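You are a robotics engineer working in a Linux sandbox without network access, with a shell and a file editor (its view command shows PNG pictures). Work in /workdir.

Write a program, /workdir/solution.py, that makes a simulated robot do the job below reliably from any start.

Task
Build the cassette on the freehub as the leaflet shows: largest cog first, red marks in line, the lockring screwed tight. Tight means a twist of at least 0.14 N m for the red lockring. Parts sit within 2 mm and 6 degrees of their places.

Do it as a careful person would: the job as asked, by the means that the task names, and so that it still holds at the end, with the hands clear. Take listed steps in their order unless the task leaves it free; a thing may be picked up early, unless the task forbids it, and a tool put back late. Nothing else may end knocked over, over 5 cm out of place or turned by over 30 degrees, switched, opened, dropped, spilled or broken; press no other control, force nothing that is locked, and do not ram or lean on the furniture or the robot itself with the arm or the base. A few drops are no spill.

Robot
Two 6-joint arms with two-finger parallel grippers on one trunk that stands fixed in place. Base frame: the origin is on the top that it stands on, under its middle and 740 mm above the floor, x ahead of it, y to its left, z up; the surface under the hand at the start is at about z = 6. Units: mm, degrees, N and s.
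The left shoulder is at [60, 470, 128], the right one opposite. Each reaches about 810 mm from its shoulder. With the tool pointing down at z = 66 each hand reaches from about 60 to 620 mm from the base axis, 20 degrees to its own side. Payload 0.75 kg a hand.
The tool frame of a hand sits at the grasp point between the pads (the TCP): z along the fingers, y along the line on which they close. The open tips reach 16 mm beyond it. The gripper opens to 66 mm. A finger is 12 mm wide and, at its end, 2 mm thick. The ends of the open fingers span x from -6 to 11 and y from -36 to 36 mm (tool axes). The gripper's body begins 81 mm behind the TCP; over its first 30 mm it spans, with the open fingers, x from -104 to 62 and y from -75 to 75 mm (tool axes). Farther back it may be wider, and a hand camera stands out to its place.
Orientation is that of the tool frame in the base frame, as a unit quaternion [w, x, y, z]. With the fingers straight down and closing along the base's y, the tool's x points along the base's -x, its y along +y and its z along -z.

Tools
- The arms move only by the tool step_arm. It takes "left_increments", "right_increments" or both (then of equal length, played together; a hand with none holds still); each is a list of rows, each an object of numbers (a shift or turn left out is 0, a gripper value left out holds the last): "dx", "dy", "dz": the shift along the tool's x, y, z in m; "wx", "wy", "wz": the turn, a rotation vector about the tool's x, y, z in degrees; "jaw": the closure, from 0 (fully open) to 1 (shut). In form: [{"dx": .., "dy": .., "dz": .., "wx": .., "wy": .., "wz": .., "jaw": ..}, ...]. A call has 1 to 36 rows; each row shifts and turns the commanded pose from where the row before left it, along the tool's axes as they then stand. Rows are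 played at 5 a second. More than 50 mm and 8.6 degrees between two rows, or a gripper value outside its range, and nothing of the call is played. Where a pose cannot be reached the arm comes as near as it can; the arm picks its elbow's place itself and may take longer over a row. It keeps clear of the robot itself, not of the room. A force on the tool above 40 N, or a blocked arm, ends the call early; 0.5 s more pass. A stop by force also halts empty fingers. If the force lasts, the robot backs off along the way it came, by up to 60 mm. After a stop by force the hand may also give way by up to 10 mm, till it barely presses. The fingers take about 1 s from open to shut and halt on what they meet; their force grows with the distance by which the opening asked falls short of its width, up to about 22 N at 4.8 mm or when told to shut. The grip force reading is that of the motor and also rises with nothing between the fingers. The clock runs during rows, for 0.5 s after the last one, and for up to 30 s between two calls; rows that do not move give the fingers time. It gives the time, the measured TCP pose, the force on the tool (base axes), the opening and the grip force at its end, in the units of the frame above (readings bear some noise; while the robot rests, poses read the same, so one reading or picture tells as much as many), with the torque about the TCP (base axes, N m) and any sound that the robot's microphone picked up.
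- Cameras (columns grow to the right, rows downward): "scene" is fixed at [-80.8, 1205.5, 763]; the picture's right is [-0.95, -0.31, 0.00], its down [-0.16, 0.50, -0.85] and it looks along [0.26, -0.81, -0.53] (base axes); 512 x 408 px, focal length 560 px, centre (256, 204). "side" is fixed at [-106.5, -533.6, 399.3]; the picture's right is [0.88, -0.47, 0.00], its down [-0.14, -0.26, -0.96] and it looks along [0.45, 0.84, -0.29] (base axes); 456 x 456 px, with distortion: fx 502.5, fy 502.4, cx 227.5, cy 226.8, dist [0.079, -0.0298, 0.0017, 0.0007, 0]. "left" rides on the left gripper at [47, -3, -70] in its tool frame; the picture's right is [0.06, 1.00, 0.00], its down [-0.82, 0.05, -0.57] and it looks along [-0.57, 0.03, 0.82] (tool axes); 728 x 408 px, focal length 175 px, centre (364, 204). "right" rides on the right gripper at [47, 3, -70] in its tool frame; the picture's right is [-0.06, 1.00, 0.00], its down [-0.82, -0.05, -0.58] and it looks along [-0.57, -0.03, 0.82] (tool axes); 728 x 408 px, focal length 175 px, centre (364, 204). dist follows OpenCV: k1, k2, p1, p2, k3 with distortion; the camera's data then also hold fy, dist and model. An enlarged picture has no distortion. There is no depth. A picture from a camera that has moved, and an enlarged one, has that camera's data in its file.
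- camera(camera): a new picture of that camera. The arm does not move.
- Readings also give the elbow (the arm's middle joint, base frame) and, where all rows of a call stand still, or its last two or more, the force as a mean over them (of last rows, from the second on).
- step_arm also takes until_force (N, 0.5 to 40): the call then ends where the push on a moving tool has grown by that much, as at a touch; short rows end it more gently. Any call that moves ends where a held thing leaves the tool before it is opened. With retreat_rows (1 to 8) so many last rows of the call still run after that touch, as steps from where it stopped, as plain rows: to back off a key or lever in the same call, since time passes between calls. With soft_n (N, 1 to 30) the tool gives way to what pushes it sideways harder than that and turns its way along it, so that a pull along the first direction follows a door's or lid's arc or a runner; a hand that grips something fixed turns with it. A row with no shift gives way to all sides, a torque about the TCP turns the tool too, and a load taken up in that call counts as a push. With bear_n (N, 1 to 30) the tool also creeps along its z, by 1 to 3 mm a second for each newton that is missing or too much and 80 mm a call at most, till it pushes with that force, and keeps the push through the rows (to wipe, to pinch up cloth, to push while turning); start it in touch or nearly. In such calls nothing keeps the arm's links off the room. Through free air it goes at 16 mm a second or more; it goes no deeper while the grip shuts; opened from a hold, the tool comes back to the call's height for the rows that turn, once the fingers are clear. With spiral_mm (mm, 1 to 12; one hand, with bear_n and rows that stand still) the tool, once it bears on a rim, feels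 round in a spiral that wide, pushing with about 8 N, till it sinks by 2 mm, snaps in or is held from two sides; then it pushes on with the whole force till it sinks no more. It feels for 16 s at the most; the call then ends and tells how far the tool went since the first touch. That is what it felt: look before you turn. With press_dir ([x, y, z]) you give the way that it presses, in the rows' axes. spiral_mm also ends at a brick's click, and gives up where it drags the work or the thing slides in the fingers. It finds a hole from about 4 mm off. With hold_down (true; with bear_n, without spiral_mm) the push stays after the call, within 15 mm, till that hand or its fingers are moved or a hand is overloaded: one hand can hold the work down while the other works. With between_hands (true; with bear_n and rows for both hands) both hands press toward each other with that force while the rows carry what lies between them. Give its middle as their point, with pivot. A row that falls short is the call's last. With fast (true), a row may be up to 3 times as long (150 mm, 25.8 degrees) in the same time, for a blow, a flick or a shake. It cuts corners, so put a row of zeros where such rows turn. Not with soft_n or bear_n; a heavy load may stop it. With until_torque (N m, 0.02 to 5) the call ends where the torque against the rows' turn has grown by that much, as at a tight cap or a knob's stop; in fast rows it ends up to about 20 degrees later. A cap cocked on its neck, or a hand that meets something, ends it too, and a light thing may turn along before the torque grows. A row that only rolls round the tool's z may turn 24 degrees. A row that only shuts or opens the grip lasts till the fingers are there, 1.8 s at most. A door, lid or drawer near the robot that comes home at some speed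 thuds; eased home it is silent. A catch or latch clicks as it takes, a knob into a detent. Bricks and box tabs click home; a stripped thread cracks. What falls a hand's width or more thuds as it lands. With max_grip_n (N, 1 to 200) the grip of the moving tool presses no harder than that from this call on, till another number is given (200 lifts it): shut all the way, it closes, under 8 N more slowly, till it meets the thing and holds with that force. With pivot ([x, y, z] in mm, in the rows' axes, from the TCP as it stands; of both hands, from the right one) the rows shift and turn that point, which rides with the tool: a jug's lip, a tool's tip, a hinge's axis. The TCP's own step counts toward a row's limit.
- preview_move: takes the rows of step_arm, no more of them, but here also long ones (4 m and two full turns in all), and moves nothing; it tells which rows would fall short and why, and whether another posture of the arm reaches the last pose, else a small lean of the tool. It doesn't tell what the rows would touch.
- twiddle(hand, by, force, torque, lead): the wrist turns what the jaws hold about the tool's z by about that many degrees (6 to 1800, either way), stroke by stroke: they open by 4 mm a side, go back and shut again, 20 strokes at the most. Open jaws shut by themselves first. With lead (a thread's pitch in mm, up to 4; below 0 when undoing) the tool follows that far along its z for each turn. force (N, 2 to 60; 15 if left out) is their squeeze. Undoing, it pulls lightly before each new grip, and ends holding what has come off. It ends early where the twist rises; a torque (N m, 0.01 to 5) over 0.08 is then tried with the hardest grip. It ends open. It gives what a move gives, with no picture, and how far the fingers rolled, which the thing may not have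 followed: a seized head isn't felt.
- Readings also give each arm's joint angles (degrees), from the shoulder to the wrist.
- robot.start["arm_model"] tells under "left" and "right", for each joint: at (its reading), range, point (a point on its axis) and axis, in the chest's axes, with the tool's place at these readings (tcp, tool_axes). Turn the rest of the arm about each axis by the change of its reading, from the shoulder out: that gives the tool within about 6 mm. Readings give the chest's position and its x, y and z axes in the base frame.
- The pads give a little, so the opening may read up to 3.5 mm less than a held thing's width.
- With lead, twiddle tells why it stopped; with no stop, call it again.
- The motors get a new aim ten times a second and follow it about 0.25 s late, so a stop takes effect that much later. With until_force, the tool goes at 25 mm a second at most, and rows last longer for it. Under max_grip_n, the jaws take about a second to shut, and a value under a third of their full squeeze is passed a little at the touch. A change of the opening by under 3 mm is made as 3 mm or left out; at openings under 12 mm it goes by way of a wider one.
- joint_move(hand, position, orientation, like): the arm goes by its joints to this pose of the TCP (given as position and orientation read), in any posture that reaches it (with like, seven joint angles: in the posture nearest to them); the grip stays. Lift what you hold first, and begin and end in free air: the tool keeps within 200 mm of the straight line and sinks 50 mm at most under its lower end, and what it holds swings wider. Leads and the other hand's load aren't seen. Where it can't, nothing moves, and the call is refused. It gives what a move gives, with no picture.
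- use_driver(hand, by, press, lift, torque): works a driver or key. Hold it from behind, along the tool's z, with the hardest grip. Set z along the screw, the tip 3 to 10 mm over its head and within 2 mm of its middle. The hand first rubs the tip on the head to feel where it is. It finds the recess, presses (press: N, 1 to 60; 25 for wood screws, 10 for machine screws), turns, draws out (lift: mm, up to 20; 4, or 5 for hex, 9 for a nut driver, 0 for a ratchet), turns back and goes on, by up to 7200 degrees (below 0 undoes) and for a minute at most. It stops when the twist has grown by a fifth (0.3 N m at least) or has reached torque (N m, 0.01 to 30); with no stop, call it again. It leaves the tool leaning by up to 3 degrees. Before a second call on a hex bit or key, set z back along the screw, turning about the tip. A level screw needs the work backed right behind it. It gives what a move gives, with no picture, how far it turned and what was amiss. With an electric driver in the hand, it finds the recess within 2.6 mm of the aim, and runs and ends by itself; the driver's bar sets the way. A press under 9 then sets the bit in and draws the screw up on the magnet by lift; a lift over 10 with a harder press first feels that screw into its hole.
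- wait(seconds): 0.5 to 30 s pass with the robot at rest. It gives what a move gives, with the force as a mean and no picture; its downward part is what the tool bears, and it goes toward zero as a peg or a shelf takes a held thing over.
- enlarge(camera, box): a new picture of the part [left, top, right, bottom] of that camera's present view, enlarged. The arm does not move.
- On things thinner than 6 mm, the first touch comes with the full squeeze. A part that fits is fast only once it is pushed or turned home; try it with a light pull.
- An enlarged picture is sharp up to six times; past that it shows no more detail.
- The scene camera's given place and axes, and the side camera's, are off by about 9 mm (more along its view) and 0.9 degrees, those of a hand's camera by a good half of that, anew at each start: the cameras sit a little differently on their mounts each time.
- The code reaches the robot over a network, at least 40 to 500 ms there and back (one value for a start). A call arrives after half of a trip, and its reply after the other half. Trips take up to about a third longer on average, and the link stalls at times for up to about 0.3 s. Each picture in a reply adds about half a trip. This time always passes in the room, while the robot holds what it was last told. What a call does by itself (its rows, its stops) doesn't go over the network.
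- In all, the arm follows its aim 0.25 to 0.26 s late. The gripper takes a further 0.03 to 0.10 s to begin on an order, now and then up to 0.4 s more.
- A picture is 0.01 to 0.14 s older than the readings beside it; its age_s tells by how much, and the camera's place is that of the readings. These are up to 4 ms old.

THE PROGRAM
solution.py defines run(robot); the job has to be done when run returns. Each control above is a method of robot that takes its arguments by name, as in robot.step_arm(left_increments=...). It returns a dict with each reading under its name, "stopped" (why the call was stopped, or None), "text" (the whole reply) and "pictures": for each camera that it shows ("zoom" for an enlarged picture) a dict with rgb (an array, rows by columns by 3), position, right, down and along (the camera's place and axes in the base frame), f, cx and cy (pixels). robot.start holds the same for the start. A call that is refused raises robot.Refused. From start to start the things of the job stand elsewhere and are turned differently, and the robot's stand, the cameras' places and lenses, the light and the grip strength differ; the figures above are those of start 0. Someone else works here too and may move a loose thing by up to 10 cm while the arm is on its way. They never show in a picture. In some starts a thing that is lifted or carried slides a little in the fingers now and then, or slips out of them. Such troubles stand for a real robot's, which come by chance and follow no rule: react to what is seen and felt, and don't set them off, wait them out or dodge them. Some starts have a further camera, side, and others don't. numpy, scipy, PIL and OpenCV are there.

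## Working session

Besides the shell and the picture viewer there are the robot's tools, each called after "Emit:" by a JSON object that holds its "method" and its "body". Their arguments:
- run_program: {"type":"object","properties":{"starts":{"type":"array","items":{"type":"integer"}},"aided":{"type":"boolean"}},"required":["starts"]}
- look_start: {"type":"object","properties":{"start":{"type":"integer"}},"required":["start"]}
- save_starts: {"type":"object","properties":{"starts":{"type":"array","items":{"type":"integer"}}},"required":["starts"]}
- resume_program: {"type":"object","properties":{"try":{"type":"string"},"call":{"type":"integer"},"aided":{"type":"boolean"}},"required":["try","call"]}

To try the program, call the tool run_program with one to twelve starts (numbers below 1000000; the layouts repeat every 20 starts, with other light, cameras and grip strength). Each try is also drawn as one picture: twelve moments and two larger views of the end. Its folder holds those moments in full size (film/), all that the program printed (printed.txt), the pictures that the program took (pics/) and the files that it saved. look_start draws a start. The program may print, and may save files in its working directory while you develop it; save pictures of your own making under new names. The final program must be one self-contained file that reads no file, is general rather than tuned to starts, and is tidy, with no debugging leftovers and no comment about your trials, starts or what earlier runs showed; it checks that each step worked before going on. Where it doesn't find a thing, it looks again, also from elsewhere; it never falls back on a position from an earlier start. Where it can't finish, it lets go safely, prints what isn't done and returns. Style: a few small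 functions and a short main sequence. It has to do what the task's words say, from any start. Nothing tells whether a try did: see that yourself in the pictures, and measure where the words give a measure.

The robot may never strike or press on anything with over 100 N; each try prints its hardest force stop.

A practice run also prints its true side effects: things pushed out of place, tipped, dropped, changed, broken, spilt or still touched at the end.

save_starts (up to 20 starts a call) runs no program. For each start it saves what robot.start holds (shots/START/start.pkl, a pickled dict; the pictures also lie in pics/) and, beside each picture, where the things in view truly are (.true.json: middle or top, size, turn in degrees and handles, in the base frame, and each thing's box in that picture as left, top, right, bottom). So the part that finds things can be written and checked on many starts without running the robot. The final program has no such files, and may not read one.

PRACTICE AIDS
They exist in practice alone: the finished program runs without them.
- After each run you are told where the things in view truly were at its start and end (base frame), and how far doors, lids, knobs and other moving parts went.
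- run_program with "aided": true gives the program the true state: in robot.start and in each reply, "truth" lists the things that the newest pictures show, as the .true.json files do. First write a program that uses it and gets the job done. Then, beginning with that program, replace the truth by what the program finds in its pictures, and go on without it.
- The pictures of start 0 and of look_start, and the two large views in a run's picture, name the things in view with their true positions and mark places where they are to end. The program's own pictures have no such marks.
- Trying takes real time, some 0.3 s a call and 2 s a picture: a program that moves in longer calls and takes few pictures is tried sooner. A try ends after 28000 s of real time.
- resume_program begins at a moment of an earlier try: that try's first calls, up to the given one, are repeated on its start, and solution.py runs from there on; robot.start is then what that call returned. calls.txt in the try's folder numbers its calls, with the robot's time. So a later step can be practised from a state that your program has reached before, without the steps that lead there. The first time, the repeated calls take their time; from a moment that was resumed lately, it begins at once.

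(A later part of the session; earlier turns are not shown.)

View /workdir/view/v.png

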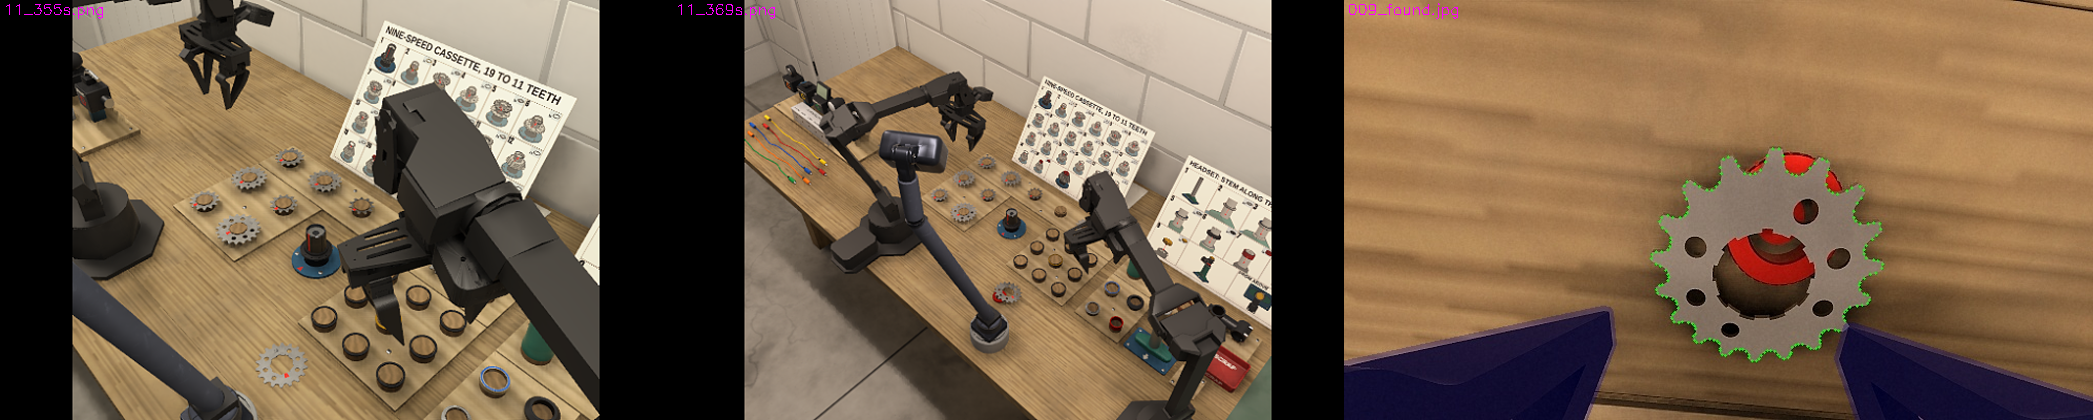

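```bash
cd /workdir; cat v2/a_base.py
```

```text
"""Build the cassette on the freehub: shim, cogs and spacers in turn, then the lockring."""
from collections import namedtuple

import cv2
import numpy as np
from numpy.linalg import inv, norm
from scipy.spatial.transform import Rotation

# The hand, in its own frame: the edges of a finger's end, and the middle between the two ends.
DOWN = np.diag([-1.0, 1.0, -1.0])
FINGER = np.array([[14.4, 12.6, -7.7], [9.39, 1.5, 17.3], [9.4, 0, 17.2], [-0.54, 0, 17.05], [-9.5, 2.5, -8.0]])
TIP = np.array([4.4, 0, 17.1])
# Degrees by which each joint's aim must lead it to bear the arm's weight and to overcome its friction,
# and how both grow with the joint's lever, in mm of the hand's height a degree.
PLAY = np.array([[-0.05, 0.62, -0.75, -0.05, -0.2, 0], [0.08, 0, 0.27, 0.15, 0.12, 0.05]])
LOAD = np.array([[0, -0.165, 0.21, 0, 0, 0], [0, 0.083, 0, 0, 0, 0]])
# Outward, sideways and upward: the pull in N under which the arm creeps, and its stiffness in N a mm.
CREEP, STIFFNESS = np.array([[6, 1.3, 2], [9, 6, 6]])
# A tooth's flank: its phase in degrees from the tip, and its height over the pitch circle.
TOOTH = ([0, 43, 49, 56, 64, 71, 79, 86, 94, 109, 131, 154, 180],
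         [2, 2, 1.55, 0.91, 0.1, -0.59, -1.31, -1.82, -2.24, -2.79, -3.26, -3.54, -3.64])
# Weights of red, green and blue that tell each kind of surface from what lies round it; steel may look darker too.
BRIGHT, STEEL, RED, BLUE, GOLD, DARK = np.array(
    [[.3, .3, .4, 0], [-.3, 0, 1.3, 1], [1, -.8, -.2, 0], [-.7, 0, .7, 0], [.4, .6, -1.2, 0], [-.8, -.2, 0, 0]])
# The freehub: height of its top rim, and from there the face of its foot and the seat of the first part.
TOP, FOOT, SEAT = 71.8, -67.6, -38.1
BORE = 16.3
ROUND = np.arange(0, 360, 10)


class Failure(Exception):
    """The job can't go on."""


# Poses are 4 x 4 matrices, in mm; angles are in degrees.

def turn(*vector):
    return Rotation.from_rotvec(np.ravel(vector), degrees=True).as_matrix()


def pose(p=(0, 0, 0), R=np.eye(3)):
    M = np.eye(4)
    M[:3, :3], M[:3, 3] = R, p
    return M


def spin(*vector):
    return pose(R=turn(*vector))


def apply(M, points):
    return np.asarray(points) @ M[:3, :3].T + M[:3, 3]


def offset(A, B):
    """The shift and the turn that take pose B to pose A."""
    return np.r_[A[:3, 3] - B[:3, 3], Rotation.from_matrix(A[:3, :3] @ B[:3, :3].T).as_rotvec(degrees=True)]


def moved(M, shift, rotation=(0, 0, 0)):
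    return pose(M[:3, 3] + shift, turn(rotation) @ M[:3, :3])


def apart(A, B):
    """How far two poses are from each other, as seen from above."""
    return norm((A - B)[:2, 3])


def bearing(v):
    return np.degrees(np.arctan2(v[1], v[0]))


def tilt(M):
    return np.degrees(np.arccos(min(1, abs(M[2, 2]))))


def polar(r, a, z=0):
    return np.c_[r * np.cos(np.radians(a)), r * np.sin(np.radians(a)), z + 0 * np.asarray(a)]


# An outline tells, for an eye in the thing's frame, rows of [point, direction of the edge, colour on its left].

def curve(f, t, colour):
    return np.c_[f(t), f(t + 0.5) - f(t - 0.5), np.tile(colour, (len(t), 1))]


def arc(r, z, colour, middle=0, half=180, n=60):
    return curve(lambda a: polar(r, a, z), middle + half * (2 * np.arange(n) + 1 - n) / n, colour)


def path(corners, colour, counts):
    return np.vstack([curve(lambda t: a + np.outer((t + 1) / (n + 1), b - a), np.arange(n), colour)
                      for a, b, n in zip(corners, corners[1:], counts) if n])


def wall(r, height, colour, eye, bore=False):
    edge = arc(r, 0, colour, n=72)
    facing = ((eye - edge[:, :3])[:, :2] * edge[:, :2]).sum(1) > 0
    edge[facing != bore, 2] = -height
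    return edge


def hub_outline(eye):
    """The freehub's frame lies in the middle of its top rim; the red arrow on its foot is on its -x."""
    near, arrow = bearing(eye), np.array([[-31, 0], [-41.5, 5], [-41.5, -5], [-31, 0]])
    return np.vstack([arc(6.05, -6.75, -BRIGHT, n=40), arc(14.85, -6.65, BRIGHT, near + 180, 70, 30),
                      arc(14.96, -0.14, BRIGHT, near, 75, 30), arc(44.2, FOOT, BLUE, near, 120, 80),
                      path(np.c_[arrow, [FOOT + 1.8] * 4], RED, [10, 8, 10])])


def finger_outline(gap):
    right = FINGER + [0, gap / 2, 0]
    return np.vstack([path(right, DARK, [16, 0, 12, 16]), path(right[::-1] * [1, -1, 1], DARK, [16, 12, 0, 16])])


# A part's frame lies in the middle of its top face; a cog's red mark is on its -x.
# Clarity is the share of its outline that commonly shows; each tint weighs red, green, blue and 1 to above 0 on its face.

Part = namedtuple('Part', 'name radius height outline clarity teeth tints pegged rough',
                  defaults=[1, 0, [(0, 0, 0, 1)], None, 0.12])


def cog(teeth):
    pitch = 6.35 / np.sin(np.pi / teeth)
    phases = (360 * np.arange(teeth)[:, None] + [-20, 20, 60, 75, 115, 160, 200, 245, 285, 300]).ravel()
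    edge = curve(lambda t: polar(pitch + np.interp(abs((t + 180) % 360 - 180), *TOOTH), 180 + t / teeth), phases, STEEL)
    return Part(f'{teeth}-tooth cog', pitch + 1.5, 1.8, lambda eye: edge, 1, teeth)


def shim_outline(eye):
    return np.vstack([arc(21, 0, GOLD, n=72), arc(17.9, 0, -GOLD, bearing(eye), 100, 40)])


def spacer_outline(eye):
    return np.vstack([wall(21, 2.56, DARK, eye), wall(17.9, 2.56, -DARK, eye, bore=True)])


def pegged_outline(eye):
    return np.vstack([wall(21, 2.56, DARK, eye), arc(16, 0.44, -DARK, n=72)])


def lockring_outline(eye):
    near, shade = bearing(eye), np.array([.6, 0, 0, 1])
    return np.vstack([arc(19.4, -0.4, RED, near + 180, 115, 56), arc(19.4, -6, RED, near, 50, 16),
                      arc(19, 0, shade, near, 50, 16), arc(12.3, 0, shade * [-1, 1, 1, 1], n=36)])


SHIM = Part('gold shim', 21, 1.85, shim_outline, 0.7)
SPACER = Part('spacer', 21, 2.56, spacer_outline, 0.85, tints=[(1, 0, -1, 45), (-1, 0, 1.2, 22)], pegged=pegged_outline)
LOCKRING = Part('lockring', 19.4, 12, lockring_outline, 0.85, tints=[(1, -1.8, 0, -10)], rough=0.3)
HUB_FOOT = Part('freehub', 44.2, 4.2, lambda eye: arc(44.2, 0, BLUE))


def variants(yaws=(0,), tilts=(), heights=(0,)):
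    leans = [np.zeros(3)] + [t * axis for k, t in enumerate(tilts, 1) for axis in polar(1, np.arange(0, 360, 60 / k))]
    return [pose([0, 0, z], turn(lean) @ turn(0, 0, a)) for z in heights for lean in leans for a in yaws]


def tooth_turns(part):
    return np.arange(-2, 3) * 72 / part.teeth if part.teeth else (0,)


class Picture:
    """A hand camera's picture, with the pose from which it was taken."""

    def __init__(self, shot, lens):
        self.image = cv2.GaussianBlur(shot['rgb'].astype('f4'), (0, 0), 0.8)
        self.f, self.centre, self.lens = shot['f'], np.array([shot['cx'], shot['cy']]) - 0.5, lens

    def pixels(self, points):
        p = apply(inv(self.lens), points)
        return self.centre + self.f * p[..., :2] / np.maximum(p[..., 2:], 1)

    def sample(self, u, blur=0):
        image = cv2.GaussianBlur(self.image, (0, 0), blur) if blur > 0.5 else self.image
        return cv2.remap(image, *np.moveaxis(u.astype('f4'), -1, 0), cv2.INTER_LINEAR, borderValue=(np.nan,) * 3)

    def hide(self, *clouds):
        """Blank out what some points enclose; a second cloud leaves a hole."""
        hulls = [cv2.convexHull(np.int32(self.pixels(points))) for points in clouds]
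        cv2.fillPoly(self.image, hulls, (np.nan,) * 3)
        cv2.polylines(self.image, hulls, True, (np.nan,) * 3, 7)

    def search(self, outline, W, span, variants=(np.eye(4),), step=0.5):
        """The variants of pose W, each shifted in W's plane to where its outline meets the most contrast; best first."""
        eye = apply(inv(W), self.lens[:3, 3])
        flat = lambda p: (p[..., :2] - eye[:2]) * eye[2] / (eye[2] - p[..., 2:]) / step
        edges = [outline(apply(inv(V), eye)) for V in variants]
        spots = [flat(apply(V, edge[:, :3])) - flat(np.zeros(3)) for V, edge in zip(variants, edges)]
        half, room = int(min(np.abs(spots).max(), 100 / step)) + 2, int(span / step)
        g = np.arange(-half - room, half + room + 1) * step
        grid = apply(W, np.stack(np.meshgrid(g, g, [0]), -1)[:, :, 0])
        top = self.sample(self.pixels(grid), 0.6 * step * self.f / norm(eye))
        slope = np.nan_to_num(np.gradient(top, axis=1) + 1j * np.gradient(top, axis=0))
        slope /= norm(slope, axis=2, keepdims=True) + 8
        slope = np.dstack([slope, (slope ** 2).sum(2)]).astype('c8')
        matches = []
        for V, edge, spot in zip(variants, edges, spots):
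            along = flat(apply(V, edge[:, :3] + 0.01 * edge[:, 3:6])) - flat(np.zeros(3)) - spot
            left = along @ [[1j], [-1]] * np.sign(eye[2]) / norm(along, axis=1, keepdims=True)
            kernel = np.zeros((2 * half + 1, 2 * half + 1, 4), 'c8')
            cells = np.int32(spot.T[::-1].clip(-half, half) + half + 0.5)
            np.add.at(kernel, tuple(cells), left ** [1, 1, 1, 2] * edge[:, 6:] / len(edge))
            score = sum(cv2.matchTemplate(f(slope), f(kernel), cv2.TM_CCORR) for f in (np.real, np.imag))
            shift = (np.array(cv2.minMaxLoc(score)[3]) - room) * step * (1 - V[2, 3] / eye[2])
            matches.append((score.max(), W @ moved(V, [*shift, 0])))
        return [M for _, M in sorted(matches, key=lambda match: -match[0])]

    def edges(self, edge, W, reach):
        """Where an outline is drawn, its normals, and how far along them the picture's own edges lie."""
        u = self.pixels(apply(W, edge[:, :3]))
        along = self.pixels(apply(W, edge[:, :3] + 0.01 * edge[:, 3:6])) - u
        n = along[:, ::-1] * [-1, 1] / (norm(along, axis=1, keepdims=True) + 1e-12)
        s = np.arange(-reach - 1, reach + 1.01, 0.5)
        v = self.sample(u[:, None] + s[:, None] * n[:, None])
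        drop = v[:, :-2] - v[:, 2:]
        seen = np.isfinite(drop).all((1, 2))
        d = np.nan_to_num((drop * edge[:, None, 6:9]).sum(-1))
        d = np.maximum(d, -d * edge[:, 9:])
        i, k = np.arange(len(d)), d[:, 1:-1].argmax(1) + 1
        a, b, c = d[i, k - 1], d[i, k], d[i, k + 1]
        at = s[k + 1] + np.clip(0.25 * (a - c) / np.minimum(a - 2 * b + c, -1e-6), -0.25, 0.25)
        return u, n, at, seen, seen & (b > 2.5), np.sign(np.nan_to_num(drop[i, k]).sum(1))

    def fit(self, outline, W, spread=(3, 3, 3, 3, 3, 3), reach=1.5, rough=0.12):
        """Refine a pose, and the glow of bright over dark, on the edges; also gives the share of them that fit."""
        scale, x = self.f / norm(W[:3, 3] - self.lens[:3, 3]), np.zeros(7)
        placed, stiff = lambda x: W @ pose(x[:3], turn(x[3:6])), np.diag(1 / np.r_[spread, 0.5] ** 2)
        for r in np.geomspace(max(reach * scale, 2), max(1.8 * rough * scale, 2), 6):
            edge = outline(apply(inv(placed(x)), self.lens[:3, 3]))
            u, n, at, seen, found, glow = self.edges(edge, placed(x), r)
            error = lambda x: (((self.pixels(apply(placed(x), edge[:, :3])) - u) * n).sum(1) - at + glow * x[6]) * found
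            for _ in range(4):
                e = error(x)
                J = np.stack([(error(x + d) - e) / 1e-3 for d in np.eye(7) * 1e-3], 1)
                weighed = J.T / (1 + (e / (0.2 * r)) ** 2) ** 2 / (0.4 * r) ** 2
                x = x - np.linalg.solve(weighed @ J + stiff, weighed @ e + stiff @ x)
        good = found & (abs(error(x)) < max(0.7, rough * scale))
        return placed(x), good.sum() / max(seen.sum(), 0.5 * len(edge))

    def locate(self, part, W, span, tilts=(), heights=(0,), step=0.5):
        """A part's pose within some span of pose W, and how well it fits: about 1 where it is plainly seen."""
        guesses, spread = variants(tooth_turns(part), tilts, heights), (3, 3, 6 * step, 4, 4, 3 if part.teeth else 0.1)
        outlines = [part.outline, part.pegged] if part.pegged and W[2, 3] < 35 else [part.outline]
        fits = [(*self.fit(outline, guess, spread, 3 * step, part.rough), outline) for outline in outlines
                for guess in self.search(outline, W, span, guesses, step)[:1 + len(guesses) // 15]]
        W, _, outline = max(fits, key=lambda found: found[1])
        W, share = self.fit(outline, W, spread, 3 * step, part.rough)
        colours = self.sample(self.pixels(apply(W, polar(part.radius - 1.7, ROUND)))[None])[0]
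        face = np.min([colours @ tint[:3] + tint[3] for tint in part.tints], 0)
        if (face < 0).sum() > (face > 0).sum():
            return W, 0
        return W @ spin(0, 0, part.teeth and self.mark(part, W) or 0), share / part.clarity

    def mark(self, part, W):
        """The turn that brings a cog's frame into line with its red mark; None if no mark shows."""
        turns = 360 * np.arange(part.teeth) / part.teeth
        points = np.stack([polar(r, 180 + turns) for r in (19, 20, 21)])
        redness = np.nan_to_num(self.sample(self.pixels(apply(W, points))) @ RED[:3]).mean(0)
        LOG('   red', round(redness.max()), round(np.sort(redness)[-2]))
        return turns[redness.argmax()] if redness.max() > 45 else None


def lens_pose(shot):
    axes = np.stack([shot['right'], shot['down'], shot['along']], 1)
    return pose(shot['position'], Rotation.from_matrix(axes).as_matrix())


class Hand:
    """One arm. `aim` is its commanded pose, `read` its measured one, and `tool` that with its lean put right."""

    def __init__(self, robot, side, reach=565):
        self.robot, self.side, self.model = robot, side, robot.start['arm_model'][side]
        self.shoulder = np.add(robot.start['chest position'], self.model['point'][1])
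        self.note(robot.start)
        self.aim, self.lean, self.reach, self.back, self.shut = self.read, np.eye(3), reach, np.inf, False
        self.camera = inv(self.read) @ lens_pose(robot.start['pictures'][side])

    def note(self, reply):
        w, x, y, z = reply[self.side + '_orientation']
        self.read = pose(reply[self.side + '_position'], Rotation.from_quat([x, y, z, w]).as_matrix())
        self.gap, self.joints = reply[self.side + '_finger_gap'], reply[self.side + '_joint angles']
        self.force = np.array(reply[self.side + '_wrist_force'])
        self.twist = -self.read[:3, 2] @ reply[self.side + '_wrist_torque']
        return reply

    @property
    def tool(self):
        return pose(self.read[:3, 3], self.lean @ self.read[:3, :3])

    def level(self, W):
        """Correct the hand's lean by a thing that is known to stand level, and give that thing's pose anew."""
        before = self.tool
        self.lean = turn(np.degrees(np.cross(W[:3, 2], [0, 0, 1]))) @ self.lean
        return self.tool @ inv(before) @ W

    def within_reach(self, goal, axis=None):
        """Slant a pose, then draw it back, until the wrist is near enough to the shoulder and short of `back`."""
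        for _ in range(150):
            wrist = goal[:3, 3] - 200 * self.lean.T @ goal[:3, 2]
            clear = wrist[0] < self.back or tilt(goal) > 33
            if clear and norm(wrist - self.shoulder) < self.reach:
                break
            about = np.cross(wrist - self.shoulder if clear else [1, 0, 0], [0, 0, 1]) if axis is None else axis
            goal = moved(goal, 0, about / norm(about)) if tilt(goal) < 44 else moved(goal, [-1, 0, 0])
        return goal

    def command(self, goal):
        goal = self.within_reach(goal)
        return pose(goal[:3, 3], self.lean.T @ goal[:3, :3])

    def row(self, d):
        steps = np.r_[d[:3] @ self.aim[:3, :3] / 1000, d[3:] @ self.aim[:3, :3]]
        return dict(zip(('dx', 'dy', 'dz', 'wx', 'wy', 'wz'), steps.tolist()))

    def rows(self, aim, step=30):
        d = offset(aim, self.aim)
        n, rows = int(max(norm(d[:3]) / step, norm(d[3:]) / 8)) + 1, []
        for _ in range(n):
            rows.append(self.row(d / n))
            self.aim = moved(self.aim, d[:3] / n, d[3:] / n)
        return rows

    def reaches(self, goal):
        rows = [self.row(offset(self.command(goal), self.aim))]
        text = self.robot.preview_move(**{self.side + '_increments': rows})['text']
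        LOG('   PREVIEW', V(goal @ TIPS), text[35:100]) if 'fall short' in text else 0
        return 'fall short' not in text

    def play(self, rows, **options):
        """Play rows; False if the robot stopped them."""
        rows = rows + [{'dx': 0.0}]
        for i in range(0, len(rows), 36):
            if self.note(self.robot.step_arm(**{self.side + '_increments': rows[i:i + 36]}, **options))['stopped']:
                self.aim = self.read
                return False
        lag = offset(self.aim, self.read)
        if norm(lag[:3]) > 45 or norm(lag[3:]) > 9:
            LOG('   LAG', self.side, lag, V(self.read), self.force)
            self.swing(self.read)
            return False
        return True

    def swing(self, aim):
        """Go to a pose by the joints. That also sets the aim anew, which the robot drops where it can't reach it."""
        x, y, z, w = Rotation.from_matrix(aim[:3, :3]).as_quat().tolist()
        try:
            reply = self.robot.joint_move(hand=self.side, position=aim[:3, 3].tolist(), orientation=[w, x, y, z], like=self.joints)
            self.aim = self.read if self.note(reply)['stopped'] else aim
        except self.robot.Refused:
            LOG('   REFUSED')
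            self.aim = self.read

    def renew_aim(self):
        """Set the aim anew if the arm, in free air, rests farther from it than weight and friction account for."""
        J = self.jacobian()
        sag, friction = PLAY + LOAD * abs(J[2])
        if (abs(np.linalg.solve(J, offset(self.aim, self.read)) - sag) - friction).max() > 2.2:
            LOG('   RENEW', self.side, offset(self.aim, self.read))
            self.swing(self.aim)

    def go(self, *goals, step=30):
        return self.play([row for goal in goals for row in self.rows(self.command(goal), step)])

    def travel(self, goal):
        """Go to a pose over the top of everything on the bench."""
        raised = lambda M: moved(M, [0, 0, max(0, 135 - M[2, 3])])
        for step in (30, 15, 10):
            if self.go(raised(self.tool), raised(goal), goal, step=step):
                return self.renew_aim()
            inward = (self.shoulder - self.read[:3, 3]) * [1, 1, 0]
            self.swing(moved(self.read, 20 * inward / norm(inward) + [0, 0, 40]))
        raise Failure(f'the way of the {self.side} hand is blocked')

    def push(self, shift, step=30, **options):
        return self.play(self.rows(moved(self.aim, shift), step), **options)

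    def bear(self, force):
        """Press down until the hand rests on something with about that force."""
        for _ in range(12):
            if self.force[2] > force or not self.push([0, 0, -2]):
                break

    def lift(self, height, step=30):
        """Raise the hand by that much, however far it trails its aim."""
        goal = self.read[2, 3] + height
        return all(self.push([0, 0, goal - self.read[2, 3]], step) for _ in range(4) if goal - self.read[2, 3] > 4)

    def roll(self, angle, step, **options):
        """Turn the wrist clockwise, as seen from above."""
        n, self.aim = int(abs(angle) / step) + 1, self.aim @ spin(0, 0, angle)
        return self.play([{'wz': float(angle / n)}] * n, **options)

    def jacobian(self):
        """How the tool shifts and turns for one degree of each joint."""
        M, axes = np.eye(4), []
        for rest, now, point, axis in zip(self.model['at'], self.joints, self.model['point'], self.model['axis']):
            if any(axis):
                axes.append((M[:3, :3] @ axis, apply(M, point)))
                M = M @ pose(point, turn(np.multiply(axis, now - rest))) @ inv(pose(point))
        return np.array([np.r_[np.radians(np.cross(u, apply(M, self.model['tcp']) - p)), u] for u, p in axes]).T

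    def settle(self, goal, held, within=1.2, height=1.5, tries=4):
        """Bring a frame on the hand near a pose in spite of the joints' friction, pulling each joint just enough."""
        for k in range(tries):
            miss, J = offset(goal, self.tool @ held), self.jacobian()
            if max(norm(miss[:2]) / within, abs(miss[2]) / height, norm(miss[3:]) / 1.2) < max(1, k / 4):
                return True
            need, pull = (np.linalg.solve(J, d) for d in (offset(goal @ inv(held), self.tool), offset(self.aim, self.read)))
            sag, friction = PLAY + LOAD * abs(J[2])
            harder = np.sign(need) * (pull - sag) + np.maximum(0.7 * abs(need), 0.06)
            enough = np.sign(need) * np.clip(harder, abs(need) + friction, abs(need) + 2.5 * friction + 0.7)
            lead = J @ (sag + np.where(abs(need) < 0.06, 0.7 * (pull - sag), enough))
            if not self.play(self.rows(moved(self.read, lead[:3], lead[3:]))) or self.force[2] > 20:
                self.play(self.rows(self.read))
                break
        return False

    def ease(self, goal, held, within, height=1.0):
        """Bring it onto the pose finely: under a pull too weak to make them slip, the joints creep."""
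        self.settle(goal, held, 1, height, 7)
        for _ in range(35):
            outward = turn(0, 0, bearing(self.read[:3, 3] - self.shoulder))
            miss = offset(goal, self.tool @ held)[:3] @ outward
            if norm(miss[:2]) < within:
                return True
            pull = np.clip(miss * [30, 6, 1], -CREEP, CREEP)
            lead = outward @ ((pull + self.force @ outward) / STIFFNESS)
            if not self.play(self.rows(moved(self.aim, lead)) + [{'dx': 0.0}] * int(2 + 8 * min(1, norm(miss[:2])))):
                break
        return False

    def jaws(self, gap, **options):
        self.shut = gap == 0
        return self.play([{'jaw': float(np.clip(1 - gap / 66, 0, 1))}, {'dx': 0.0}], **options)

    def enlarged(self, box):
        return self.robot.enlarge(camera=self.side, box=[int(b) for b in box])['pictures']['zoom']

    def close_up(self, points):
        wide = Picture(self.robot.start['pictures'][self.side], self.tool @ self.camera)
        u, size = wide.pixels(points), np.array(wide.image.shape[1::-1])
        low = np.clip(u.min(0), 0, size - 40)
        return self.enlarged(np.r_[low, np.clip(u.max(0), low + 40, size)])

    def picture(self, shot):
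        pic = Picture(shot, self.tool @ self.camera)
        finger = np.vstack([FINGER, FINGER[[1, 3]] + 2.6 * (FINGER[[0, 4]] - FINGER[[1, 3]])]) + [0, self.gap / 2, 0]
        for side in (1, -1):
            pic.hide(apply(self.tool, finger * [1, side, 1]))
        return pic

    def look(self, W, radius, depth=0):
        """A picture enlarged round a disc or a cylinder, with the fingers blanked out."""
        return self.picture(self.close_up(apply(W, np.vstack([polar(radius, ROUND), polar(radius, ROUND, -depth)]))))

    def see(self, part, W, span, tilts=(), heights=(0,)):
        """Look for a part within some span of a pose; gives its pose and the share of its outline that fits."""
        return self.look(W, part.radius + span + 3).locate(part, W, span, tilts, heights, 0.5 if span < 10 else 0.8)

    def calibrate(self):
        """Find where the camera truly sits on the hand, from the open fingers."""
        outline = lambda eye: finger_outline(self.gap)
        pic = Picture(self.robot.camera(camera=self.side)['pictures'][self.side], self.camera)
        guesses = [pic.search(outline, pose([0, 0, z]), 20, step=1)[0] for z in range(-16, 17, 4)]
        fits = [pic.fit(outline, guess, (3, 3, 3, .3, .3, .3), 2) for guess in guesses]
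        self.camera = inv(max(fits, key=lambda found: found[1])[0]) @ self.camera
        pic = Picture(self.close_up(apply(self.tool, outline(None)[:, :3])), self.camera)
        fingers, share = pic.fit(outline, np.eye(4), (2, 2, 2, .4, .4, .4), 1)
        self.camera = inv(fingers) @ self.camera
        return share
```

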